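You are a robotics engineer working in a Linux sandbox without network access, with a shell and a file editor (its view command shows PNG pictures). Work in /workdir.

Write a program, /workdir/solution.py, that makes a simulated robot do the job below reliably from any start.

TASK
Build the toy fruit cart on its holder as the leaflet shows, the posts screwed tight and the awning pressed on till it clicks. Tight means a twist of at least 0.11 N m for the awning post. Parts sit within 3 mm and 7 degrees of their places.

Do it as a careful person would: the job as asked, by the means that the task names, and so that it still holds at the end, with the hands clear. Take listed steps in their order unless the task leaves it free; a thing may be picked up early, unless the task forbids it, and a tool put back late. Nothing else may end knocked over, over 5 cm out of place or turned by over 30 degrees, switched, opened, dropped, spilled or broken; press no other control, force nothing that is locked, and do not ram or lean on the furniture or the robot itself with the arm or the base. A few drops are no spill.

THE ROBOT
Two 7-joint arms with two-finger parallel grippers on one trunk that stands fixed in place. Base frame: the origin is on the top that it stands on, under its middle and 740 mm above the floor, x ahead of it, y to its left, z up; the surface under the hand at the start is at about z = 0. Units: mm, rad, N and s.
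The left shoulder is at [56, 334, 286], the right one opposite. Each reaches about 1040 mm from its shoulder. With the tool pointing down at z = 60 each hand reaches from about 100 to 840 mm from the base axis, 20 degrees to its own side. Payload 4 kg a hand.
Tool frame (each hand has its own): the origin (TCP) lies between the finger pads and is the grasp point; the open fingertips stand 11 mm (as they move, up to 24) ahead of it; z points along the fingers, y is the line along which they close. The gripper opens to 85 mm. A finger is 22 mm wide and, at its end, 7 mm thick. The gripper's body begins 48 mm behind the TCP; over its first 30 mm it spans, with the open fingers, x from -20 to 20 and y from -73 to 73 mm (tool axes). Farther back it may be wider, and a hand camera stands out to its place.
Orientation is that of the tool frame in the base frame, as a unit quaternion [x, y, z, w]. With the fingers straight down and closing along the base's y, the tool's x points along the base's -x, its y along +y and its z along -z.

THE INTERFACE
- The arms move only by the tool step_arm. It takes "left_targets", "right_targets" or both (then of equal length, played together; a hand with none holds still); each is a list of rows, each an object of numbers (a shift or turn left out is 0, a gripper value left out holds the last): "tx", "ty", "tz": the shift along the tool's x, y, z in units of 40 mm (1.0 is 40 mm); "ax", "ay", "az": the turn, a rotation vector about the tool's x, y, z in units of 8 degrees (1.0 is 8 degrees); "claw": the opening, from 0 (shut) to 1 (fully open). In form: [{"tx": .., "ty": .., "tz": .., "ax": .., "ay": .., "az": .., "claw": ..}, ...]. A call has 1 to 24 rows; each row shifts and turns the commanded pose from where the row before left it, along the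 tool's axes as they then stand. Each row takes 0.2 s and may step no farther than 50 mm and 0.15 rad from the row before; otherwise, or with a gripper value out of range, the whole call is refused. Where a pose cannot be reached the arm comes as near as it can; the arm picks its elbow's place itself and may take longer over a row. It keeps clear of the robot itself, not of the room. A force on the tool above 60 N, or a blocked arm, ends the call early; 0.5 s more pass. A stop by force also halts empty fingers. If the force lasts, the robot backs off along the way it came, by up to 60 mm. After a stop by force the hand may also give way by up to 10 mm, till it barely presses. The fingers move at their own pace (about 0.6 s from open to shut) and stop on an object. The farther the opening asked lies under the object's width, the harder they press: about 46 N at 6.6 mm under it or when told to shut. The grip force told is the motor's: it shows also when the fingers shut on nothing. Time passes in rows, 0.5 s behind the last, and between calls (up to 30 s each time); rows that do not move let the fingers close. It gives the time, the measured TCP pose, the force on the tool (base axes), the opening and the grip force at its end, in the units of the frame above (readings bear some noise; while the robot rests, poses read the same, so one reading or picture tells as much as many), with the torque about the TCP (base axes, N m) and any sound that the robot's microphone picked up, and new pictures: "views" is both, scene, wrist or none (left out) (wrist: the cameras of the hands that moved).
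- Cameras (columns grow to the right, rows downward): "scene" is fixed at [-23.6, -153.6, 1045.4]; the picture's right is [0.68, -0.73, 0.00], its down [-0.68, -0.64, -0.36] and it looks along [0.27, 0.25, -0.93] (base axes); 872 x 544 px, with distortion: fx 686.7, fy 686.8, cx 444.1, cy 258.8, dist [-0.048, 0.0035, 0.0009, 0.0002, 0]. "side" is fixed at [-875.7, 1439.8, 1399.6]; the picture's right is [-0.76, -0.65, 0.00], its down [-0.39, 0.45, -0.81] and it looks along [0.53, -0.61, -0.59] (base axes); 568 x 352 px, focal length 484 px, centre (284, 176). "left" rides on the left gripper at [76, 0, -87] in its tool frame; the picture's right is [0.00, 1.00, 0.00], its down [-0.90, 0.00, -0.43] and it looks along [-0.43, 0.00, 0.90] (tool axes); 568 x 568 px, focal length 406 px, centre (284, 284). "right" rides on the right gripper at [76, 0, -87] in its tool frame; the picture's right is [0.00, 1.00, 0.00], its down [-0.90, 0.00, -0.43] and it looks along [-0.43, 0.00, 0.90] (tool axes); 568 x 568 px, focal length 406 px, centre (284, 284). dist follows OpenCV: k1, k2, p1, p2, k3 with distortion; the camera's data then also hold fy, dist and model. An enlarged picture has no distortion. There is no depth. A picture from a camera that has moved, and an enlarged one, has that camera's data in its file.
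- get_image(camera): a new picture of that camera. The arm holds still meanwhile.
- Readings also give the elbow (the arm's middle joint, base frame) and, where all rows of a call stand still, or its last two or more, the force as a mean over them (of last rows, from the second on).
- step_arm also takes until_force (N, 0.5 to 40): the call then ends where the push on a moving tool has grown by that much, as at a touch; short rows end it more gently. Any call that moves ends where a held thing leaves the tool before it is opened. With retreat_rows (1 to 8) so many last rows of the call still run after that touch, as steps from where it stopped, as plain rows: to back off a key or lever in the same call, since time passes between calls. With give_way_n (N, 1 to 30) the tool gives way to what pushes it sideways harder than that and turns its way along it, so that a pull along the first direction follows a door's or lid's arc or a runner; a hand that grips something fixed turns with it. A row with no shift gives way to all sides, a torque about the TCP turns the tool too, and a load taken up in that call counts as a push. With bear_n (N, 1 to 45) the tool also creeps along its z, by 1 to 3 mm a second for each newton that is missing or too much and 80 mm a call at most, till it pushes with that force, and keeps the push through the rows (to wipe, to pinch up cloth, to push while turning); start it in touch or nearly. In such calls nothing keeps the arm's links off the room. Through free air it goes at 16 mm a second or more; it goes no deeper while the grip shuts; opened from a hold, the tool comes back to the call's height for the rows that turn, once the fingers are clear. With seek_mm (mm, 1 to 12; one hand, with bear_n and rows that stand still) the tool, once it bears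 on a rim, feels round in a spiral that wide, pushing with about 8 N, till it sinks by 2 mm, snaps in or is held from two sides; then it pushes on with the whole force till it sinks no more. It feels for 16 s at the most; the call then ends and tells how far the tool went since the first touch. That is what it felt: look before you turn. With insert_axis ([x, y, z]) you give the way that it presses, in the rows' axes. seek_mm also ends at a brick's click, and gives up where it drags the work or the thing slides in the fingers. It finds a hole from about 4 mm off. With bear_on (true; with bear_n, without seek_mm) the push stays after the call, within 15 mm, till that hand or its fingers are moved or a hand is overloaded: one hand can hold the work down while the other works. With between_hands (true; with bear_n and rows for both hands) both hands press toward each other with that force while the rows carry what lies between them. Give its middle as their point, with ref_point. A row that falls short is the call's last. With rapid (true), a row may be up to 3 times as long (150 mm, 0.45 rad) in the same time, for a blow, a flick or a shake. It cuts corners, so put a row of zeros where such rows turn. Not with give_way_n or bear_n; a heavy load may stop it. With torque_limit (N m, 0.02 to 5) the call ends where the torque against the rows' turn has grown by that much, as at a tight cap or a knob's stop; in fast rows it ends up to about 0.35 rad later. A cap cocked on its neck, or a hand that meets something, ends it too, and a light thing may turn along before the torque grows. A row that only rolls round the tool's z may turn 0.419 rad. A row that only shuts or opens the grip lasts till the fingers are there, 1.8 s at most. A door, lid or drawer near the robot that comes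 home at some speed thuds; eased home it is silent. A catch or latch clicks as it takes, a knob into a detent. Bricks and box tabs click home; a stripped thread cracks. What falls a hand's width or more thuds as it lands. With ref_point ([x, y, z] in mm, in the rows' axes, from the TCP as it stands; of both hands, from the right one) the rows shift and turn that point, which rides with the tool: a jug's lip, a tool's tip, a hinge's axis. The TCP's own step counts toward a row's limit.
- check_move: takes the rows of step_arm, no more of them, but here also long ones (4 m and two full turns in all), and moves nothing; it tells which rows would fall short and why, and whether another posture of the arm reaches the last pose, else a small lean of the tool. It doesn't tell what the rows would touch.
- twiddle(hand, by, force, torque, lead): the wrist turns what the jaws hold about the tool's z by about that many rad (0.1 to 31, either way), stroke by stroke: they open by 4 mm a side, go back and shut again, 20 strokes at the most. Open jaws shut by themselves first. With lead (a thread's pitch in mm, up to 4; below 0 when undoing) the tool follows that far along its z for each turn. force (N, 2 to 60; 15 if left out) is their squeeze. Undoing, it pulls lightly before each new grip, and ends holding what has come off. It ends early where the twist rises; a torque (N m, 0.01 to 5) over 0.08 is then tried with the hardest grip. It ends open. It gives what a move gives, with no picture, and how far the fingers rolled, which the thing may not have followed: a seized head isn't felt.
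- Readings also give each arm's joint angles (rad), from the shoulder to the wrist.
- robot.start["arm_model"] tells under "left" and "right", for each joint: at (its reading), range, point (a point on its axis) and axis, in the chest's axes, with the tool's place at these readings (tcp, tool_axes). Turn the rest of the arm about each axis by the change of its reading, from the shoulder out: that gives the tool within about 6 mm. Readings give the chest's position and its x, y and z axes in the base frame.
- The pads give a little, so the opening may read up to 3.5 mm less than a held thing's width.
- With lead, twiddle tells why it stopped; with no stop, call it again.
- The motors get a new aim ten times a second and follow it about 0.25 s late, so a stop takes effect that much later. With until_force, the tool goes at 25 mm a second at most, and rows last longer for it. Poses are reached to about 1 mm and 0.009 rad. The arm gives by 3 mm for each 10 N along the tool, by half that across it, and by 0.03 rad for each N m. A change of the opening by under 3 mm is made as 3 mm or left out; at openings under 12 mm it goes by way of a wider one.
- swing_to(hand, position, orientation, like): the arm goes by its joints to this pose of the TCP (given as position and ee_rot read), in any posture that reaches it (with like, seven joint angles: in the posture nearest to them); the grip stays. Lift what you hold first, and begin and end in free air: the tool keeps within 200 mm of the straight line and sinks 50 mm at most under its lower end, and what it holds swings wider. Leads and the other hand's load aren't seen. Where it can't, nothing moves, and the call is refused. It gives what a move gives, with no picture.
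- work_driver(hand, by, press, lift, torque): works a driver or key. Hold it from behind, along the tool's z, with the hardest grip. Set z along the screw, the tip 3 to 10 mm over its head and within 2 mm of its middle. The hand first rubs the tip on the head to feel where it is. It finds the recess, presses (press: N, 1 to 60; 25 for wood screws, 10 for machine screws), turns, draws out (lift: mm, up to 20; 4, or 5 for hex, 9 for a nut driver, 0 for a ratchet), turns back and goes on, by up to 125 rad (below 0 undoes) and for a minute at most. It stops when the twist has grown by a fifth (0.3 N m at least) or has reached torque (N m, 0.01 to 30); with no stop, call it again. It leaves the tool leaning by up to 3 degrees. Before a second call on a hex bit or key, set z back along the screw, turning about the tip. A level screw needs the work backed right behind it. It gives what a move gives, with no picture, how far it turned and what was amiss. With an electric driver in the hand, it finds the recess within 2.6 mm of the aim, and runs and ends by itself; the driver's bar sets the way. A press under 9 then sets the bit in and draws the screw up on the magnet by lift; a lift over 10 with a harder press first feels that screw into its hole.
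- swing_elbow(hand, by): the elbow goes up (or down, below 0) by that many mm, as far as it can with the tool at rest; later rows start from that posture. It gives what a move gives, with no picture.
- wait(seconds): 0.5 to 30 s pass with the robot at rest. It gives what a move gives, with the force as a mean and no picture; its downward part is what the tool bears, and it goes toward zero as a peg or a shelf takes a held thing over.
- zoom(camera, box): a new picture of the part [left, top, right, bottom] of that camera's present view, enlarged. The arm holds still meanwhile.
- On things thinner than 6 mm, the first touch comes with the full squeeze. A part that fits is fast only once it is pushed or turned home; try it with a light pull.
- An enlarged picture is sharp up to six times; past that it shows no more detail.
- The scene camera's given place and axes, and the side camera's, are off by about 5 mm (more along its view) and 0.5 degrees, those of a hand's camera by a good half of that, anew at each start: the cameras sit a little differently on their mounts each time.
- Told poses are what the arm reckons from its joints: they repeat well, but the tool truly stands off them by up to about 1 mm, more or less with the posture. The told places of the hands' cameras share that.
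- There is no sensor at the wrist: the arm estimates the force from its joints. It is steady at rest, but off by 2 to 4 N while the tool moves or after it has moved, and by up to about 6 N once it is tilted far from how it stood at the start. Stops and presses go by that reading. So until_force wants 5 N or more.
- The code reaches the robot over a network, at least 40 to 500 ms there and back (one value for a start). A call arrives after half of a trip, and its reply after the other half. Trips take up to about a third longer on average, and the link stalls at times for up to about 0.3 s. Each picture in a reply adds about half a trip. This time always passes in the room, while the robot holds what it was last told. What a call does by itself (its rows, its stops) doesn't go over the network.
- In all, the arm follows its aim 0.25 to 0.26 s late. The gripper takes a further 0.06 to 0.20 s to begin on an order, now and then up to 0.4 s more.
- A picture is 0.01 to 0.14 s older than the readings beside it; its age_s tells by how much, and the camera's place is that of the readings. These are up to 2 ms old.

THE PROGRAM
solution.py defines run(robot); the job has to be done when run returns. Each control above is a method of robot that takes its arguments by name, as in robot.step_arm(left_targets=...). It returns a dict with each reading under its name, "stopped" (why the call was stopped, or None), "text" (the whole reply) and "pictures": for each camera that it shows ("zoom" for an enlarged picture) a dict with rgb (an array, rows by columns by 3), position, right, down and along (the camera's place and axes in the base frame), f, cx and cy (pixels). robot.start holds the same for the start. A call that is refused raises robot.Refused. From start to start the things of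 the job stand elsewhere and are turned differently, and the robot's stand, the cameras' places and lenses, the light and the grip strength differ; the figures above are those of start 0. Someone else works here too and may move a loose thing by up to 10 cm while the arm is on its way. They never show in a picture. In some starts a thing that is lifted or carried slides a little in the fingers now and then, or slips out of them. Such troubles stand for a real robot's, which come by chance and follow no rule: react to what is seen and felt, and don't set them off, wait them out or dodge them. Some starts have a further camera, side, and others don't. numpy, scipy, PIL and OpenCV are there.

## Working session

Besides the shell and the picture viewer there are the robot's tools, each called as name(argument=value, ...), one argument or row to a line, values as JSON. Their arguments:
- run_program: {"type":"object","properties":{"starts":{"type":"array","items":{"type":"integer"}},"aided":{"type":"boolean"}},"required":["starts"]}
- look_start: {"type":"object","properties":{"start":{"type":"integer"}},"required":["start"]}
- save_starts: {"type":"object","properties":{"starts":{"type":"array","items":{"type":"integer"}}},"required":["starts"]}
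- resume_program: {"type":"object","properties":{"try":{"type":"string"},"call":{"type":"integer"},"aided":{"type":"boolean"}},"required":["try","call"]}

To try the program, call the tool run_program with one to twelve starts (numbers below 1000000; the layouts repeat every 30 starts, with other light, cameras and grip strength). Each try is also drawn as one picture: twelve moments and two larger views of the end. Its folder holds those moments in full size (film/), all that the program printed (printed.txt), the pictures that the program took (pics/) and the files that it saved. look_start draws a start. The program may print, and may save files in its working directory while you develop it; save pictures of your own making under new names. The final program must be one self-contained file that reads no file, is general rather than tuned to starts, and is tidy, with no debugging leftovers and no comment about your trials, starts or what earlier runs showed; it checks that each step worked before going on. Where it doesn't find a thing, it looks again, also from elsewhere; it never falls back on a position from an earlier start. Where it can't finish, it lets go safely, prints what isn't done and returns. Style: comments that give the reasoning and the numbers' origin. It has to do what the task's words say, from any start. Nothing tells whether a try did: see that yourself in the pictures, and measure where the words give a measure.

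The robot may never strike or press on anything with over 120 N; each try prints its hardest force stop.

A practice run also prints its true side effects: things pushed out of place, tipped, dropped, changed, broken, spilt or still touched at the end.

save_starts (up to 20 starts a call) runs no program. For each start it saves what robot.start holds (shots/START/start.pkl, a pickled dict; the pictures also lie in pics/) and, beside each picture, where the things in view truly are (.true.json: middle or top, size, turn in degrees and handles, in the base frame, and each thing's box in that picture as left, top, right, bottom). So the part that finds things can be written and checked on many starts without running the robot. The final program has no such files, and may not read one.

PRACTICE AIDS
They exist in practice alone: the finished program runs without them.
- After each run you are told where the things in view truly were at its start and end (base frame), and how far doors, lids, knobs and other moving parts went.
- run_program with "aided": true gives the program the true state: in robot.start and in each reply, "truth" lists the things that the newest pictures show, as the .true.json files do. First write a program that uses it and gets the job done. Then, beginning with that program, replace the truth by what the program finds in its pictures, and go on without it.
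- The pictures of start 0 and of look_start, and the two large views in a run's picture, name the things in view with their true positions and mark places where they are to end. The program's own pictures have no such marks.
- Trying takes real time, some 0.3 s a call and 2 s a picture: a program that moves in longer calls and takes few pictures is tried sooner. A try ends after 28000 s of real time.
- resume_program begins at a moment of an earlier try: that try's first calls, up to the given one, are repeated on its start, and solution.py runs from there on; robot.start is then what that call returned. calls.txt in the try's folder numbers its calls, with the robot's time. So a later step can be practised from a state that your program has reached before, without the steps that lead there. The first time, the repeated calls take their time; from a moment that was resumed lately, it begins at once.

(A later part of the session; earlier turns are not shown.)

```bash
cd /workdir && cat src/c_vision.py
```

```text
# ---------------------------------------------------------------- pictures

# How each colour looks beside the table's brown: ln(red / green), ln(blue / green) and
# ln(brightness), then the spread of the two ratios and that of the brightness.
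COLOURS = {"table": (0.0, 0.0, -0.1, 0.045, 0.45), "tan": (0.01, -0.16, -0.07, 0.045, 0.4),
           "card": (0.11, -0.27, -0.1, 0.07, 0.45), "grey": (-0.2, 0.22, -0.15, 0.045, 0.3),
           "white": (-0.16, 0.14, 0.5, 0.045, 0.25), "cream": (-0.08, -0.03, 0.4, 0.045, 0.25),
           "black": (-0.08, 0.09, -1.3, 0.08, 0.35), "blue": (-0.5, 0.66, -0.1, 0.15, 0.55),
           "red": (0.9, 0.08, -0.35, 0.19, 0.55), "yellow": (0.03, -0.95, -0.05, 0.2, 0.55),
           "purple": (0.28, 0.8, -0.3, 0.14, 0.55), "green": (-0.8, -0.55, -0.4, 0.18, 0.55),
           "orange": (0.35, -0.5, 0.0, 0.09, 0.4)}
MIXED_PAINTS = {"steel": ("grey", "white", "cream"), "spokes": ("yellow", "red", "orange"),
                "crate": ("card", "tan"), "card": ("card", "tan"), "wood": ("table", "tan")}


@lru_cache(maxsize=None)
def colours_of(paint, glare=False):
    """1 for each of COLOURS that the paint may show. Cream glares white where the light is on it."""
    shown = ("cream", "white") if glare and paint == "cream" else MIXED_PAINTS.get(paint, (paint,))
    return np.array([colour in shown for colour in COLOURS], np.float32)


class View:
    """A picture with its pinhole camera. `masks` are (shape, pose) of what rides in front of it."""

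    def __init__(self, picture, camera, masks=()):
        rgb = np.asarray(picture["rgb"])
        self.f, self.centre = picture["f"], np.array([picture["cx"], picture["cy"]])
        if "dist" in picture:
            cx, cy = self.centre - 0.5
            lens = np.array([[self.f, 0, cx], [0, picture.get("fy", self.f), cy], [0, 0, 1]])
            plain = np.array([[self.f, 0, cx], [0, self.f, cy], [0, 0, 1]])
            rgb = cv2.undistort(rgb, lens, np.asarray(picture["dist"], float), None, plain)
        self.rgb = cv2.GaussianBlur(rgb.astype(np.float32), (0, 0), 0.8)
        self.size = np.array(rgb.shape[1::-1])
        self.camera, self.masks, self.beside = camera, list(masks), {}
        self.table = self.table_colour()

    def table_colour(self):
        """The table is the one large brown thing, and serves as the white card."""
        pixels = self.rgb[::3, ::3].reshape(-1, 3) + 1
        red, blue = pixels[:, 0] / pixels[:, 1], pixels[:, 2] / pixels[:, 1]
        brown = (red > 1.08) & (red < 1.36) & (blue > 0.72) & (blue < 0.93)
        return np.median(pixels[brown], 0) if brown.mean() > 0.03 else np.array([140.0, 117.0, 96.0])

    def shares(self, rgb):
        """How far each pixel belongs to each of COLOURS, along a new last axis."""
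        relative = (rgb / self.table).astype(np.float32)
        red, green, blue = np.moveaxis(np.log(relative + 0.05), -1, 0)[..., None]
        light = np.log(relative.mean(-1, keepdims=True) + 0.01)
        a, b, level, spread, light_spread = np.array(list(COLOURS.values()), np.float32).T
        off = ((red - green - a) ** 2 + (blue - green - b) ** 2) / spread ** 2 + ((light - level) / light_spread) ** 2
        likely = (1 + off / 8) ** -6 * (0.1 / spread) ** 2
        return likely / (likely.sum(-1, keepdims=True) + 3e-4)

    @cached_property
    def grid(self):
        """Every third pixel's place; the searches work at this size."""
        return np.stack(np.meshgrid(*[np.arange(1.5, length, 3) for length in self.size]), -1)

    @cached_property
    def grid_shares(self):
        return self.shares(self.sample(self.rgb, self.grid))

    def free(self, things):
        """1 for the grid's pixels that neither the masks nor these (shape, pose) cover, else 0."""
        free = np.ones(self.grid.shape[:2], np.float32)
        for shape, pose in self.masks + list(things):
            key = id(shape), pose.tobytes()
            if key not in self.beside:
                far, _ = cast_all([(shape, pose)], self.camera[:3, 3], self.rays(self.grid.reshape(-1, 2)), 1.5)
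                self.beside[key] = np.isinf(far).reshape(free.shape)
            free *= self.beside[key]
        return free

    def project(self, points):
        local = carry(inv(self.camera), points)
        return self.centre + self.f * local[..., :2] / np.maximum(local[..., 2:], 1.0)

    def inside(self, pixels, border=0.0):
        return np.all((pixels > border) & (pixels < self.size - border), axis=-1)

    def rays(self, pixels):
        flat = (np.asarray(pixels, float) - self.centre) / self.f
        return unit(np.concatenate([flat, np.ones_like(flat[..., :1])], -1)) @ self.camera[:3, :3].T

    def on_level(self, pixels, z):
        rays, eye = self.rays(pixels), self.camera[:3, 3]
        return eye + rays * (z - eye[2]) / np.minimum(rays[..., 2:], -1e-3)

    def mm_per_pixel(self, points):
        return norm(points - self.camera[:3, 3], axis=-1) / self.f

    @staticmethod
    def sample(image, pixels):
        """Values at pixel places (the first pixel's middle is at 0.5, 0.5); 0 outside."""
        at = np.clip(pixels - 0.5, -9, 9999).astype(np.float32)
        return cv2.remap(image, at[..., 0], at[..., 1], cv2.INTER_LINEAR)


def cast_all(things, eye, rays, swell=0.0):
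    """Distance and paint of the first of some (shape, pose) that each ray meets."""
    far, paint = np.full(len(rays), np.inf), np.full(len(rays), "", "U8")
    for shape, pose in things:
        length, _, met = shape.cast(carry(inv(pose), eye), rays @ pose[:3, :3], swell)
        first = length < far
        far[first], paint[first] = length[first], met[first]
    return far, paint


# ---------------------------------------------------------------- measuring a thing by its edges

def visible_edges(shape, pose, view, others=()):
    """The model's edge points that the view should show.

    Two rays pass each point, a hair to either side. The edge shows where nothing lies before it
    and the rays meet different paints or different faces. Returns the points (in the shape's
    frame), the edges' normals in the picture, and the paints behind and ahead of each normal."""
    eye = carry(inv(pose), view.camera[:3, 3])
    points, along, face_a, face_b = np.split(shape.edges, 4, axis=1)
    sight = points - eye
    front_a, front_b = (face_a * sight).sum(1) < 0, (face_b * sight).sum(1) < 0
    keep = (front_a != front_b) | ((face_a * face_b).sum(1) < 0.85)
    keep &= view.inside(view.project(carry(pose, points)), 6)
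    slant = norm(np.cross(unit(sight), along), axis=1)
    keep &= slant > 0.2                                             # an edge seen end-on has no normal
    points, along, sight, slant = points[keep], along[keep], sight[keep], slant[keep]
    far, aside = norm(sight, axis=1), unit(np.cross(sight, along))
    rays = [unit(sight + side * 0.15 * aside) for side in (-1, 1)]
    (far_a, face_a, paint_a), (far_b, face_b, paint_b) = [shape.cast(eye, ray) for ray in rays]
    far_a, far_b = np.minimum(far_a, 1e4), np.minimum(far_b, 1e4)
    step = np.abs(((rays[0] * far_a[:, None] - rays[1] * far_b[:, None]) * face_a).sum(1))
    keep = (paint_a != paint_b) | ((paint_a != "") & (((face_a * face_b).sum(1) < 0.85) | (step > 1.0)))
    keep &= (np.maximum(far_a, far_b) > far - 0.5) & (np.abs(np.minimum(far_a, far_b) - far) < 3.2 / slant)
    points, aside, along, far, paint_a, paint_b = [v[keep] for v in (points, aside, along, far, paint_a, paint_b)]

    # Other things hide some of the points, and lend their paint to the background of others.
    world, eye = carry(pose, points), view.camera[:3, 3]
    rays = unit(world - eye)
    hidden = cast_all(view.masks, eye, rays, 1.5)[0] < far
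    if others:
        hidden |= cast_all(others, eye, rays, 0.6)[0] < far - 2.5
        behind = cast_all(others, eye, rays)[1]
        paint_a, paint_b = np.where(paint_a == "", behind, paint_a), np.where(paint_b == "", behind, paint_b)
    pixels = view.project(world)
    tangent = unit(view.project(carry(pose, points + 0.1 * along)) - pixels)
    normal = tangent[:, ::-1] * (1, -1)
    normal *= np.sign(((view.project(carry(pose, points + 0.1 * aside)) - pixels) * normal).sum(1))[:, None]
    return [v[~hidden] for v in (points, normal, paint_a, paint_b)]


class Edges:
    """A model's edges, each paired with the best edge across it in the picture, within `reach` mm.

    An edge in the picture is a peak of the colour's slope. It is the better the more the colours
    to its sides are the expected paints, and the nearer it lies."""

    def __init__(self, shape, pose, view, others, reach):
        self.view = view
        self.points, self.normal, paint_a, paint_b = visible_edges(shape, pose, view, others)
        self.outline = paint_a != paint_b
        world = carry(pose, self.points)
        self.scale, self.found = view.mm_per_pixel(world), view.project(world)
        self.expected, self.weight = self.found, np.zeros(len(world))
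        if not len(world):
            return
        reach = max(reach / np.median(self.scale), 2.0)
        steps = np.arange(-math.ceil(reach) - 2.5, math.ceil(reach) + 3, 0.5)
        rgb = view.sample(view.rgb, self.found[:, None] + steps[:, None] * self.normal[:, None])
        slope = norm(rgb[:, 5:-3] - rgb[:, 3:-5], axis=2)
        shares = view.shares(rgb)
        is_a, is_b = [np.einsum("nlc,nc->nl", shares, np.array([colours_of(p, True) for p in paints]))
                      for paints in (paint_a, paint_b)]
        behind = np.where(paint_a[:, None] == "", 1 - is_b, is_a)[:, :-8]
        ahead = np.where(paint_b[:, None] == "", 1 - is_a, is_b)[:, 8:]
        worth = (slope / (slope + 6) * (0.15 + 0.85 * behind) * (0.15 + 0.85 * ahead))[:, 1:-1]
        worth *= (slope[:, 1:-1] >= slope[:, :-2]) & (slope[:, 1:-1] > slope[:, 2:])
        rows, best = np.arange(len(world)), (worth * np.exp(-0.5 * (steps[5:-5] / reach) ** 2)).argmax(1)
        before, peak, after = [slope[rows, best + k] for k in range(3)]
        fine = np.clip(0.25 * (after - before) / np.maximum(2 * peak - before - after, 1e-3), -0.25, 0.25)
        self.found = self.found + (steps[5 + best] + fine)[:, None] * self.normal
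        self.worth = (worth * np.where(self.outline, 1.0, 0.5)[:, None]).astype(np.float32)
        self.weight = self.worth[rows, best]

    def votes(self, place, trials):
        """How well the picture supports each row of `trials`, where place(row) is the model's pose."""
        if not len(self.points):
            return 0.0
        slopes = [((self.view.project(carry(place(0.1 * step), self.points)) - self.expected) * self.normal).sum(1) / 0.1
                  for step in np.eye(6)]
        slack = max(1, round(2 / np.median(self.scale)))        # a millimetre, in the half pixels of `worth`
        worth = cv2.blur(cv2.dilate(self.worth, np.ones((1, 2 * slack + 1))), (2 * slack + 1, 1))
        worth[:, [0, -1]] = 0
        columns = np.clip(2 * trials @ slopes + worth.shape[1] / 2, 0, worth.shape[1] - 1).astype(int)
        return worth[np.arange(len(worth)), columns].sum(1)

    def misses(self, pose):
        """By how many mm each edge of the model at this pose misses its partner."""
        return ((self.view.project(carry(pose, self.points)) - self.found) * self.normal).sum(1) * self.scale

    def borne_out(self, pose):
        """For each edge of the outline: does the picture show it?"""
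        near = np.abs(self.misses(pose)) < np.maximum(0.7, 1.3 * self.scale)
        return (near & (self.weight > 0.2))[self.outline]

    def closeness(self, pose):
        return self.weight * np.exp(-(self.misses(pose) / np.maximum(0.4, 0.7 * self.scale)) ** 2)


def least_squares(residuals, weights, tolerance, sigma, start):
    """Gauss-Newton with a Cauchy loss of this tolerance and a prior of these sigmas about zero."""
    x = np.array(start, float)
    for _ in range(4):
        error = residuals(x)
        slopes = np.stack([(residuals(x + 0.01 * step) - error) / 0.01 for step in np.eye(len(x))], 1)
        weighted = slopes.T * weights / (1 + (error / tolerance) ** 2)
        information = weighted @ slopes + np.diag(np.asarray(sigma, float) ** -2)
        x -= np.linalg.solve(information, weighted @ error + x / np.square(sigma))
    return x


def edge_weights(sets):
    """Neighbouring edges err alike, so that a view counts as 40 edges that are good to 0.6 pixels, or 0.25 mm."""
    return np.concatenate([edges.weight * 40 / max(edges.weight.sum(), 40) / np.maximum(0.25, 0.6 * edges.scale) ** 2
                           for edges in sets])


class Fit(NamedTuple):
    pose: np.ndarray
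    share: float        # of the outline, that the pictures bear out
    score: float        # how closely all edges match: tells a thing from its near twin


def measure(shape, pose, views, others, sigma, reaches, axes=None):
    """Fits a pose to the views.

    `sigma` tells how far the pose may be off, as shifts and turns in `axes` (else the base's axes,
    at the thing's middle). `reaches` are the search widths of the rounds. Where the first is wide, an
    edge is easily taken for its neighbour; so the three loosest ways to move are first tried out in full."""
    axes = shift(*carry(pose, shape.middle)) if axes is None else axes
    relative, x = inv(axes) @ pose, np.zeros(6)

    def place(x):
        return axes @ twist(x) @ relative

    for number, reach in enumerate(reaches):
        sets = [Edges(shape, place(x), view, others, reach) for view in views]
        if sum(edges.outline.sum() for edges in sets) < 15:
            return Fit(pose, 0.0, 0.0)
        if number == 0 and reach > 4:
            loosest = np.argsort(np.multiply(sigma, np.repeat([1, math.radians(shape.radius / 2)], 3)))[3:]
            trials = np.zeros((21 ** 3, 6))
            trials[:, loosest] = list(product(np.linspace(-1.3, 1.3, 21), repeat=3))
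            likely = np.exp(-0.05 * np.square(trials).sum(1))
            x = sigma * trials[np.argmax(likely * sum(edges.votes(place, sigma * trials) for edges in sets))]
        else:
            x = least_squares(lambda x: np.concatenate([edges.misses(place(x)) for edges in sets]),
                              edge_weights(sets), max(0.3, reach / 3), sigma, x)
    return Fit(place(x), np.concatenate([edges.borne_out(place(x)) for edges in sets]).mean(),
               np.concatenate([edges.closeness(place(x)) for edges in sets]).mean())


def calibrate(shape, pose, views, others):
    """Finds how a hand's camera truly sits, from views of one thing on the table from several sides and heights.

    The mount's error turns with the hand while the thing stays, which tells the two apart.
    Corrects the views' cameras. Returns the correction, in the camera's axes, and the thing's pose."""
    told, x = [view.camera for view in views], np.zeros(12)

    def arrange(x):
        for view, camera in zip(views, told):
            view.camera = camera @ twist(x[:6])
        return pose @ twist(x[6:])

    def misses(x):
        place = arrange(x)
        return np.concatenate([edges.misses(place) for edges in sets])

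    # At first each view finds the thing by itself, as they do not agree yet.
    places = [measure(shape, pose, [view], others, (14, 14, 10, 0.3, 0.3, 1), (22, 3, 1.5, 1)).pose for view in views]
    for reach in (3, 2, 1):
        sets = [Edges(shape, place, view, others, reach) for view, place in zip(views, places)]
        for tolerance in (reach, reach / 3):
            x = least_squares(misses, edge_weights(sets), tolerance, (3, 3, 5, 0.3, 0.3, 0.3, 20, 20, 0.1, 0.03, 0.03, 10), x)
        places = [arrange(x)] * len(views)
    return twist(x[:6]), arrange(x)


# ---------------------------------------------------------------- searching the table

def resting(shape, lie):
    """The pose in which a shape that is turned by `lie` rests on the table, its middle over the origin."""
    x, y, _ = carry(lie, shape.middle)
    return shift(-x, -y, -carry(lie, shape.corners)[:, 2].min()) @ lie


def probes(shape, pose):
    """Points just under the painted skin with their paints, and points on the table round its foot."""
    step = max(2.0, shape.radius / 25)
    line = np.arange(-shape.radius - 7 * step, shape.radius + 7 * step, step)
    grid = np.stack(np.meshgrid(line, line, [0.0]), -1).reshape(-1, 3)
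    middle, pick = carry(pose, shape.middle), np.random.default_rng(0).permutation
    inner, paints, foot = [], [], []
    for way, count in (((0.6, 0, 1), 20), ((-0.6, 0, 1), 20), ((0, 0.6, 1), 20), ((0, -0.6, 1), 20), ((0, 0, 1), 50)):
        eye = middle + 1e4 * np.array(way)
        rays = unit(grid + middle - eye)
        far, paint = cast_all([(shape, pose)], eye, rays)
        hit = pick(np.flatnonzero(~np.isin(paint, ("", "steel", "crate"))))
        points = eye + rays[hit] * (far[hit, None] + 1.5)
        inner.append(points[:count])
        paints.append(paint[hit[:count]])
        foot.append(points[points[:, 2] < 50])
    beside = cKDTree(grid[np.isfinite(far), :2]).query(grid[:, :2])[0] > 2.5 * step
    close = cKDTree(np.vstack(foot)[:, :2]).query(grid[:, :2])[0] < 5 * step
    return np.vstack(inner), np.concatenate(paints), pick(grid[beside & close])[:60]


class Search:
    """Rates places for a shape in one resting pose: its paints should show on it and not around it."""

    def __init__(self, shape, rest, views, frees):
        self.rest, self.views, self.frees = rest, views, frees
        self.inner, self.paints, self.outer = probes(shape, rest)
        corners = carry(rest, shape.corners)
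        self.extremes = 0.75 * corners[(corners @ np.array([(1, 1, 0), (1, -1, 0), (-1, 1, 0), (-1, -1, 0)]).T).argmax(0)]
        names, counts = np.unique(self.paints, return_counts=True)
        self.main = names[counts.argmax()]
        self.maps = [{name: cv2.GaussianBlur(view.grid_shares @ colours_of(name) * free, (0, 0), 0.7) for name in names}
                     for view, free in zip(views, frees)]

    @staticmethod
    def spread(points, places):
        """The points as they would lie for each row of x, y, yaw."""
        cos, sin = np.cos(np.radians(places[:, 2:])), np.sin(np.radians(places[:, 2:]))
        x, y, z = points.T
        return np.stack([places[:, :1] + cos * x - sin * y, places[:, 1:2] + sin * x + cos * y, z + 0 * cos], -1)

    def rate(self, places):
        """A rating up to 1 for each view and each place."""
        world, ratings = self.spread(np.vstack([self.inner, self.outer]), places), []
        for view, maps, free in zip(self.views, self.maps, self.frees):
            inner, outer = np.split(view.project(world) / 3, [len(self.inner)], axis=1)
            right = sum(view.sample(image, inner[:, self.paints == name]).sum(1) for name, image in maps.items())
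            wrong = view.sample(free, inner).sum(1) - right
            ratings.append((right - 0.7 * wrong) / len(self.inner) - 0.7 * view.sample(maps[self.main], outer).mean(1))
        return np.array(ratings)

    def total(self, places):
        """A view in which something unknown stands before the thing must not outvote the others."""
        return np.maximum(self.rate(places), 0).sum(0)

    def best(self, allowed, count, yaws, cell):
        """The best few poses with their ratings, among those whose every point allowed(points) lets through."""
        level = self.inner[:, 2].mean()
        seeds = np.vstack([view.on_level(view.grid[maps[self.main] > 0.5], level)
                           for view, maps in zip(self.views, self.maps)])
        cells = np.unique((seeds[allowed(seeds), :2] / cell).round(), axis=0)
        cells = np.unique(np.vstack([cells + step for step in ((0, 0), (1, 0), (-1, 0), (0, 1), (0, -1))]), axis=0)
        places = np.vstack([np.c_[cells * cell, np.full(len(cells), yaw)] for yaw in yaws])
        places = places[allowed(self.spread(self.extremes, places)).all(1)]
        if not len(places):
            return []
        total = np.concatenate([self.total(rows) for rows in np.array_split(places, 1 + len(places) // 2000)])
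        moves, found = np.array(list(product(range(-2, 3), repeat=3))), []
        while len(found) < count and total.max() > 0.1:
            place = places[total.argmax()]
            total[norm(places[:, :2] - place[:2], axis=1) < 2.5 * cell] = 0
            for fine in (0.4, 0.15):
                rows = place + moves * fine * (cell, cell, 15)
                place = rows[self.total(rows).argmax()]
            found.append((shift(*place[:2]) @ turn(z=place[2]) @ self.rest, self.rate(place[None])[:, 0]))
        return found
```

```bash
cd /workdir && cat src/d_arm.py src/e_world.py
```

```text
# ---------------------------------------------------------------- an arm

class Trouble(Exception):
    """A step went otherwise than planned. It may be tried again."""


def camera_of(picture):
    camera = shift(*picture["position"])
    camera[:3, :3] = Rotation.from_matrix(np.c_[picture["right"], picture["down"], picture["along"]]).as_matrix()
    return camera


class Arm:
    """One arm with its hand and camera. It is always used elbow up, in the upright plane through its base."""

    def __init__(self, robot, name):
        self.robot, self.name, self.side = robot, name, 1 if name == "left" else -1
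        model = robot.start["arm_model"][name]
        joints = np.array(model["point"])
        self.shoulder = np.r_[joints[0, :2], joints[1, 2]] + robot.start["chest position"]
        self.upper, self.fore = norm(joints[3] - joints[1]), norm(joints[5] - joints[3])
        self.hand = norm(model["tcp"] - joints[5])
        self.limits = np.array(model["range"])
        self.correction = np.eye(4)     # from the camera's told place to its true one
        self.held = None                # the thing in the fingers
        self.grip = None                # its pose in the tool frame
        self.held_width = 0.0
        self.read(robot.start)
        self.aim = self.pose            # where the motors' present orders take the tool, on average

    def read(self, reply):
        self.pose = shift(*reply[self.name + "_position"])
        self.pose[:3, :3] = Rotation.from_quat(reply[self.name + "_ee_rot"]).as_matrix()
        self.opening = float(reply[self.name + "_gripper_width"])
        self.force = np.array(reply[self.name + "_contact_force"])
        if self.held:
            self.held.pose = self.pose @ self.grip
        return reply

    def parts(self, pose, opening=None):
        """(shape, pose) of all that moves with the tool."""
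        fingers = finger_shape(round(float(np.clip(self.opening if opening is None else opening, 0, 85))))
        return [(fingers, pose), (HAND_BODY, pose)] + ([(self.held.shape, pose @ self.grip)] if self.held else [])

    # -- reach

    def posture(self, pose):
        """The joint angles (rad) for a tool pose, or None where one is too near its limit."""
        wrist = pose[:3, 3] - self.hand * pose[:3, 2] - self.shoulder
        bearing = math.atan2(wrist[1], wrist[0])
        cosine = (wrist @ wrist - self.upper ** 2 - self.fore ** 2) / (2 * self.upper * self.fore)
        if not -1 < cosine < math.cos(0.36):        # an arm that is all but straight is clumsy
            return None
        elbow = math.acos(cosine)
        shoulder = (math.atan2(norm(wrist[:2]), wrist[2])
                    - math.atan2(self.fore * math.sin(elbow), self.upper + self.fore * cosine))
        forearm = turn(z=math.degrees(bearing)) @ turn(y=math.degrees(shoulder + elbow))
        swivel, bend, roll = Rotation.from_matrix(forearm[:3, :3].T @ pose[:3, :3]).as_euler("ZYZ")
        angles = np.array([-self.side * bearing, shoulder, 0, elbow, self.side * swivel, bend,
                           self.side * roll % (2 * math.pi) - math.pi])
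        margin = np.array([0.1, 0.1, 0, 0.06, 0.1, 0.08, 0.14])
        inside = np.all((angles > self.limits[:, 0] + margin) & (angles < self.limits[:, 1] - margin))
        return angles if inside and bend > 0.2 and abs(swivel) < 1.5 else None

    def reaches(self, *poses):
        return all(self.posture(pose) is not None for pose in poses)

    def polar(self, pose):
        """The wrist's bearing, radius and height from the shoulder, and the tool's lean (2) and roll.

        Straight lines in these keep the wrist off the base and the last joint off its stop."""
        wrist = pose[:3, 3] - self.hand * pose[:3, 2] - self.shoulder
        bearing = math.degrees(math.atan2(wrist[1], wrist[0]))
        local = turn(z=-bearing) @ pose
        lean = unit(np.cross((0, 0, -1), local[:3, 2])) * angle_between((0, 0, -1), local[:3, 2])
        roll = heading(turn(*-lean) @ local @ inv(DOWN)) % 360
        return np.array([bearing, norm(wrist[:2]), wrist[2], lean[0], lean[1], roll])

    def from_polar(self, polar):
        bearing, radius, height, lean_x, lean_y, roll = polar
        return (shift(*self.shoulder) @ turn(z=bearing) @ shift(radius, 0, height) @ turn(lean_x, lean_y)
                @ turn(z=roll) @ DOWN @ shift(z=self.hand))

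    def raised(self, pose, z):
        """The pose with its TCP at this height, drawn in where the arm is too short for that."""
        polar = self.polar(lifted(pose, z - pose[2, 3]))
        polar[1] = min(polar[1], math.sqrt(max((self.upper + self.fore - 17) ** 2 - polar[2] ** 2, 1)))
        return self.from_polar(polar)

    def arc(self, start, goal):
        """Poses from start to goal, round the arm's base, each a row's length from the last."""
        a, b = self.polar(start), self.polar(goal)
        coarse = [self.from_polar(a + (b - a) * share) for share in np.linspace(0, 1, 9)]
        mm, degrees = 8 * np.max([distance(p, q) for p, q in zip(coarse, coarse[1:])], 0)
        count = math.ceil(max(mm / 36, degrees / 7.5, 1e-3))
        return [self.from_polar(a + (b - a) * (k + 1) / count) for k in range(count)]

    # -- moves

    def play(self, poses, opening=None, look=False, **options):
        """Moves through the poses, a row each."""
        rows = [dict(zip(("tx", "ty", "tz", "ax", "ay", "az"),
                         (untwist(inv(a) @ b) / (40, 40, 40, 8, 8, 8)).tolist()))
                for a, b in zip([self.aim] + poses, poses)]
        if opening is not None:
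            rows[0]["claw"] = float(np.clip(opening / 85, 0, 1))
        if look:
            rows += [{"tx": 0.0}]       # lets the arm come to rest, as the picture is older than the readings
        while True:
            some, rows = rows[:24], rows[24:]
            reply = self.read(self.robot.step_arm(**{self.name + "_targets": some}, **options,
                                                  views="wrist" if look and not rows else "none"))
            if reply["stopped"] or not rows:
                break
        # Rows are relative, so that errors would add up. But the joints stick, which scatters each
        # single reading by 0.3 mm: after a short move only a part of the miss is believed.
        missed = reply["stopped"] or distance(poses[-1], self.pose)[0] > 2.5
        trust = 1.0 if missed else 0.8 if distance(self.aim, poses[-1])[0] > 50 else 0.4
        self.aim = poses[-1] @ twist(trust * untwist(inv(poses[-1]) @ self.pose))
        return reply

    def line(self, goal, step=20.0, **options):
        """Moves straight to the goal, in rows of at most `step` mm."""
        mm, degrees = distance(self.aim, goal)
        count, way = math.ceil(max(mm / step, degrees / 4, 1e-3)), untwist(inv(self.aim) @ goal)
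        return self.play([self.aim @ twist(way * (k + 1) / count) for k in range(count)], **options)

    def rise(self, by, step=20.0, **options):
        return self.line(lifted(self.aim, by), step, **options)

    def open_to(self, opening):
        return self.play([self.aim], opening)

    def order(self, control, **arguments):
        """Uses one of the robot's own moves."""
        reply = self.read(control(hand=self.name, **arguments))
        self.aim = self.pose
        return reply

    def swing(self, goal):
        """Goes by the joints, which also brings the elbow back into the arm's plane."""
        self.order(self.robot.swing_to, position=goal[:3, 3].tolist(), like=self.posture(goal).tolist(),
                   orientation=Rotation.from_matrix(goal[:3, :3]).as_quat().tolist())

    def view(self, reply=None):
        """The hand's picture from this reply, or else a new one."""
        if not reply or self.name not in (reply.get("pictures") or {}):
            reply = self.robot.get_image(camera=self.name)
        picture = reply["pictures"][self.name]
        return View(picture, camera_of(picture) @ self.correction, self.parts(self.pose)[:1])
DEBUG = False
# ---------------------------------------------------------------- what is where

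# The things to find, in the order of the search: how many there are, and after how many degrees each looks the same.
# Large and plain things come first, as they hide or mimic the others.
INVENTORY = {"leaflet": (1, 360), "awning": (1, 180), "chassis": (1, 180), "wheels": (2, 180), "post": (2, 15),
             "handle": (1, 360), "purple": (1, 180), "orange": (1, 180), "green": (1, 180), "deck": (1, 180),
             "holder": (1, 180), "sign": (1, 180), "carton": (1, 180), "wheel rest": (1, 180), "sign rest": (1, 180)}
SCENERY = ("leaflet", "carton", "sign rest", "wheel rest")

# Turns about the upright after which a thing looks nearly the same, but would not fit.
NEAR_TWINS = {"holder": 180, "chassis": 180, "purple": 90, "orange": 90, "green": 90}


class Thing:
    def __init__(self, name, pose):
        self.name, self.shape, self.pose = name, SHAPES[name], pose
        self.on_cart = name == "holder"

    @property
    def middle(self):
        return carry(self.pose, self.shape.middle)

    @property
    def top(self):
        return carry(self.pose, self.shape.corners)[:, 2].max()

    def put(self, pose):
        """Round things look the same when rolled; their frames are kept unrolled."""
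        if self.name == "wheels":
            pose = pose @ turn(y=math.degrees(math.atan2(pose[2, 0], pose[2, 2])))
        self.pose = pose


class World:
    def __init__(self, arms):
        self.things, self.walls = [], []
        self.low, self.high = np.array([-100.0, -750.0]), np.array([800.0, 750.0])      # the table's corners
        self.columns = {arm: shift(*arm.shoulder[:2]) for arm in arms}

    def named(self, name):
        return [thing for thing in self.things if thing.name == name]

    def seen(self, *without):
        """(shape, pose) of what may show in a picture."""
        return ([(thing.shape, thing.pose) for thing in self.things if thing not in without]
                + [(MAST, np.eye(4))] + [(COLUMN, pose) for pose in self.columns.values()])

    def obstacles(self, arm, *without):
        parked = [(PARKED_ARM, pose) for other, pose in self.columns.items() if other is not arm]
        return self.seen(arm.held, *without) + parked + self.walls

    def on_table(self, points, margin=0.0):
        return np.all((points[..., :2] > self.low + margin) & (points[..., :2] < self.high - margin), axis=-1)

    def find_table(self, views):
        """The table is the largest patch of its brown. Walls may stand right at its far edge and its ends."""
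        cell = 10
        xs, ys = np.arange(-300, 1100, cell), np.arange(-1000, 1000, cell)
        points = np.stack(np.meshgrid(xs, ys, [0.0], indexing="ij"), -1)[:, :, 0]
        brown = np.max([view.sample(view.grid_shares @ colours_of("wood") * view.free(()), view.project(points) / 3)
                        for view in views], 0)
        brown = cv2.morphologyEx((brown > 0.6).astype(np.uint8), cv2.MORPH_OPEN, np.ones((3, 3)))
        _, labels = cv2.connectedComponents(brown)
        top = labels == np.bincount(labels[brown > 0]).argmax()
        xs, ys = xs[top.sum(1) > 0.2 * top.sum(1).max()], ys[top.sum(0) > 0.2 * top.sum(0).max()]
        self.low, self.high = np.array([xs[0], ys[0]], float), np.array([xs[-1], ys[-1]], float)
        (x0, y0), (x1, y1), up = self.low, self.high, (0, 1200)
        self.walls = [(Shape(Solid(points), spacing=400), np.eye(4))
                      for points in (block((x1, x1 + 300), (y0, y1), up), block((x0, x1), (y0 - 300, y0), up),
                                     block((x0, x1), (y1, y1 + 300), up))]

    def look_for(self, name, views, count=1, without=(), near=None, within=np.inf):
        """Poses at which the views show such a thing, the best first. What is known already is left out."""
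        shape, others = SHAPES[name], self.seen(*without)
        frees = [view.free(others) for view in views]

        def allowed(points):
            return self.on_table(points) & (near is None or norm(points[..., :2] - near[:2], axis=-1) < within + shape.radius)

        found = []
        search = Search(shape, lifted(resting(shape, np.eye(4)), 4 * (name == "sign")), views, frees)
        for pose, ratings in search.best(allowed, count + 3, np.arange(0, INVENTORY[name][1], 15), max(5, shape.radius / 9)):
            if shape.radius > 130:      # too large for one picture
                some = [view for view, rating in zip(views, ratings) if rating > 0.3 * ratings.max()]
                pose = measure(shape, pose, some, others, (70, 70, 0.01, 0.01, 0.01, 6), (100, 20, 10)).pose
            view = views[np.argmax(ratings / [view.mm_per_pixel(pose[:3, 3]) for view in views])]
            fit = measure(shape, pose, [view], others, (10, 10, 0.1, 0.02, 0.02, 8), (18, 4, 2))
            found.append((np.sort(ratings)[-2:].mean() + fit.share, fit.pose))
            DEBUG and print("   ", name, fit.pose[:3, 3].round(), round(heading(fit.pose)), ratings.round(2), round(fit.share, 2))
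        poses = []
        for worth, pose in sorted(found, key=lambda entry: -entry[0]):
            if worth > 0.8 and all(norm((pose - other)[:2, 3]) > 20 for other in poses):
                poses.append(pose)
        return poses[:count]

    def take_stock(self, views):
        """Looks for all that is not known yet. Returns the names of the kit's parts that are still missing."""
        for name, (count, _) in INVENTORY.items():
            missing = count - len(self.named(name))
            for pose in self.look_for(name, views, missing) if missing else ():
                self.things.append(Thing(name, pose))
        return [name for name, (count, _) in INVENTORY.items() if name not in SCENERY and len(self.named(name)) < count]
```

```bash
cd /workdir && cat src/f_plan.py
```

```text
# ---------------------------------------------------------------- the leaflet's steps

class Step(NamedTuple):
    name: str
    place: np.ndarray   # in the cart's frame, which is that of the chassis
    entry: float        # how far above its place the part first meets the cart
    guides: tuple       # the parts that it goes into, and is aimed by
    aside: float        # how far to the side the part has to be held for these to show


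ON_HOLDER = shift(z=16)
STEPS = [Step("chassis", np.eye(4), 9.5, ("holder",), 65),
         Step("wheels", shift(-50, 0, 14), 10, ("chassis",), 0),
         Step("wheels", shift(50, 0, 14), 10, ("chassis",), 0),
         Step("handle", shift(-80, 0, 4), 36.5, ("chassis",), 35),
         Step("deck", shift(z=21), 20, ("chassis",), 70),
         Step("post", shift(-80, 0, 26), 16, ("chassis", "deck"), 35),
         Step("post", shift(80, 0, 26), 16, ("chassis", "deck"), 35),
         Step("purple", shift(-44, 0, 26), 5.5, ("deck",), 55),
         Step("orange", shift(0, 0, 26), 5.5, ("deck",), 55),
         Step("green", shift(44, 0, 26), 5.5, ("deck",), 55),
         Step("awning", shift(z=111), 10, ("post",), 85),
         Step("sign", shift(z=132), 14, ("awning",), 30)]

# Turns about the upright that leave a part as it is.
SYMMETRY = {"chassis": (0,), "handle": (0,), "post": range(0, 360, 30)}


@lru_cache(maxsize=None)
def guide_shape(names):
    """These parts of the cart as one shape in the cart's frame."""
    members = [(SHAPES[step.name], step.place) for step in STEPS if step.name in names]
    return joined(members or [(SHAPES["holder"], inv(ON_HOLDER))])


# ---------------------------------------------------------------- ways to hold the parts

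class Grip(NamedTuple):
    point: tuple        # midway between the fingertips, in the part's frame
    yaw: float          # at 0 the fingers close along the part's y
    width: float
    cost: float = 0.0


def punnet_grips():
    """The fingertips stay above the wheels that flank the deck. The other two sides serve only to move it."""
    return [Grip((0, 0, 13.5), 0, 44), Grip((0, 0, 10), 90, 40, 10)]


GRIPS = {"chassis": [Grip((x, 0, 7), 0, 58, abs(x)) for x in (0, -12, 12, -30, 30)],
         "wheels": [Grip((0, 0, -6.5), 90, 12)] + [Grip((0, s * 35.7, 9), 0, 10.6, 15) for s in BOTH],
         "handle": [Grip((x, 0, 3.5), 0, 11, abs(x + 35)) for x in (-35, -27)] + [Grip((-64, 0, 3.5), 0, 43, 25)],
         "deck": [Grip((x, 0, 1.2), 0, 58, abs(x)) for x in (0, -10, 10, -25, 25, -45, 45)],
         "post": [Grip((0, 0, 72), yaw, 16) for yaw in range(0, 180, 30)],
         "purple": punnet_grips(), "orange": punnet_grips(), "green": punnet_grips(),
         "awning": [Grip((0, 0, 24), 0, 19.8)],
         "sign": [Grip((0, 0, 24), 0, 5)]}

UPRIGHT_ONLY = ("post", "awning", "sign")       # these are turned or pressed along the tool's own axis
RELEASE = 4.0                                   # mm that the fingers open to let go: the cart leaves little room


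class Hold(NamedTuple):
    """One way to take a thing."""
    arm: Arm
    tool: np.ndarray    # in the thing's frame
    width: float
    lean: float
    opening: float


def holding(grip, flip, lean):
    """The tool's pose in the part's frame. A leaning pad (22 wide) is raised so that its corner goes no lower."""
    return (lifted(shift(*grip.point), 11 * abs(math.sin(math.radians(lean)))) @ turn(z=grip.yaw + flip) @ DOWN
            @ turn(y=lean) @ shift(z=-tip_reach(grip.width)))


def look_height(thing, pose, hold):
    """How far above the grasp the fingertips are 25 mm over the thing."""
    tips = carry(pose @ hold.tool, (0, 0, tip_reach(hold.width)))[2]
    return carry(pose, thing.shape.corners)[:, 2].max() + 25 - tips


class Planner:
    """Chooses holds and paths that keep the hand clear of all that the world knows of."""

    def __init__(self, world, arms):
        self.world, self.arms = world, arms

    def room(self, arm, tool, opening, obstacles, heights):
        """The hand's least clearance at these heights above the tool's pose."""
        least = 12.0
        for height in heights:
            pose = lifted(tool, height)
            if not arm.reaches(pose):
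                return -np.inf
            if carry(pose, HAND_BODY.corners)[:, 2].min() < 10:
                return -np.inf
            least = clearance([(finger_shape(round(opening)), pose), (HAND_BODY, pose)], obstacles, least)
            if least < 0:
                break
        return least

    def holds(self, thing, pose, busy):
        """All holds in reach with their costs, the cheapest first: upright, and by the arm that is out already."""
        options = []
        for arm, grip, flip, lean in product(self.arms, GRIPS[thing.name], (0, 180), range(-48, 49, 8)):
            tool = holding(grip, flip, lean)
            angles = arm.posture(pose @ tool)
            if angles is not None:
                stretch = 40 * max(0.0, 1.0 - angles[3])
                cost = grip.cost + 1.2 * abs(lean) + stretch + 8 * (arm is not busy)
                options += [(cost + extra, Hold(arm, tool, grip.width, lean, max(grip.width + spare, 14)))
                            for spare, extra in ((14, 0), (8, 8))]
        return sorted(options, key=lambda option: option[0])

    def room_to_take(self, thing, pose, hold):
        top = look_height(thing, pose, hold)
        obstacles = self.world.obstacles(hold.arm, thing)
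        own = self.room(hold.arm, pose @ hold.tool, hold.opening, [(thing.shape, pose)], (0,))
        return self.room(hold.arm, pose @ hold.tool, hold.opening, obstacles, (0, top / 2, top)) if own > 0 else own

    def goal_for(self, thing, hold, step, cart, tool=None):
        """The turn of the part on its place with which this hold can fit it, or None."""
        if hold.lean and thing.name in UPRIGHT_ONLY:
            return None
        tool, best = hold.tool if tool is None else tool, (np.inf, None)
        obstacles = self.world.obstacles(hold.arm, thing)
        for yaw in SYMMETRY.get(thing.name, (0, 180)):
            pose = cart @ step.place @ turn(z=yaw) @ tool
            # The camera looks towards the tool's -x: the middle of the cart should lie that way.
            cost = (inv(pose) @ cart)[0, 3] + 0.05 * abs(hold.arm.polar(pose)[5] - 180)
            if cost < best[0] and self.room(hold.arm, pose, hold.width + RELEASE, obstacles, (0, step.entry, step.entry + 45)) > -0.5:
                best = cost, turn(z=yaw)
        return best[1]

    def best_hold(self, thing, pose, busy, suits):
        """The cheapest hold with room for the fingers for which suits(hold) is true, with its cost."""
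        best = np.inf, None
        for cost, hold in self.holds(thing, pose, busy):
            if cost >= best[0]:
                break
            room = self.room_to_take(thing, pose, hold)
            cost += 5 * max(0.0, 7 - room)
            if room > 1 and cost < best[0] and suits(hold):
                best = cost, hold
        return best

    def route(self, arm, goal, opening):
        """The lowest way to the goal that goes up, round the arm's base and down with room to spare."""
        obstacles = self.world.obstacles(arm)

        def room(pose):
            return clearance(arm.parts(pose, opening), obstacles, 20)

        def lowest(pose):
            return min(carry(at, shape.corners)[:, 2].min() for shape, at in arm.parts(pose, opening))

        # A load goes low, where a slip does least harm. An empty hand goes over the height of a post.
        start = arm.aim
        floor = 0 if distance(start, goal)[0] < 100 else 60 if arm.held else 130
        least = max(pose[2, 3] + floor - lowest(pose) for pose in (start, goal))
        usual = max(least, start[2, 3], goal[2, 3])
        levels = sorted(np.r_[np.arange(usual, least, -30), np.arange(usual, 440, 20), least], key=lambda z: abs(z - usual))
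        ends = room(start) - 2, room(goal) - 2
        for margin, z in product((15, 6), levels):
            corners = [start, arm.raised(start, z), arm.raised(goal, z), goal]
            legs = [arm.arc(a, b) for a, b in zip(corners, corners[1:])]
            needs = min(margin, ends[0]), margin, min(margin, ends[1])
            if (arm.reaches(*legs[1]) and room(corners[1]) > margin
                    and all(room(pose) > need for leg, need in zip(legs, needs) for pose in leg)):
                # The arm lags behind its aim; a row at rest keeps it from cutting the corner.
                return [pose for leg, a, b in zip(legs, corners, corners[1:]) if max(distance(a, b)) > 0.5
                        for pose in leg + [b]] or [goal]
        raise Trouble("no clear way for the hand")
```

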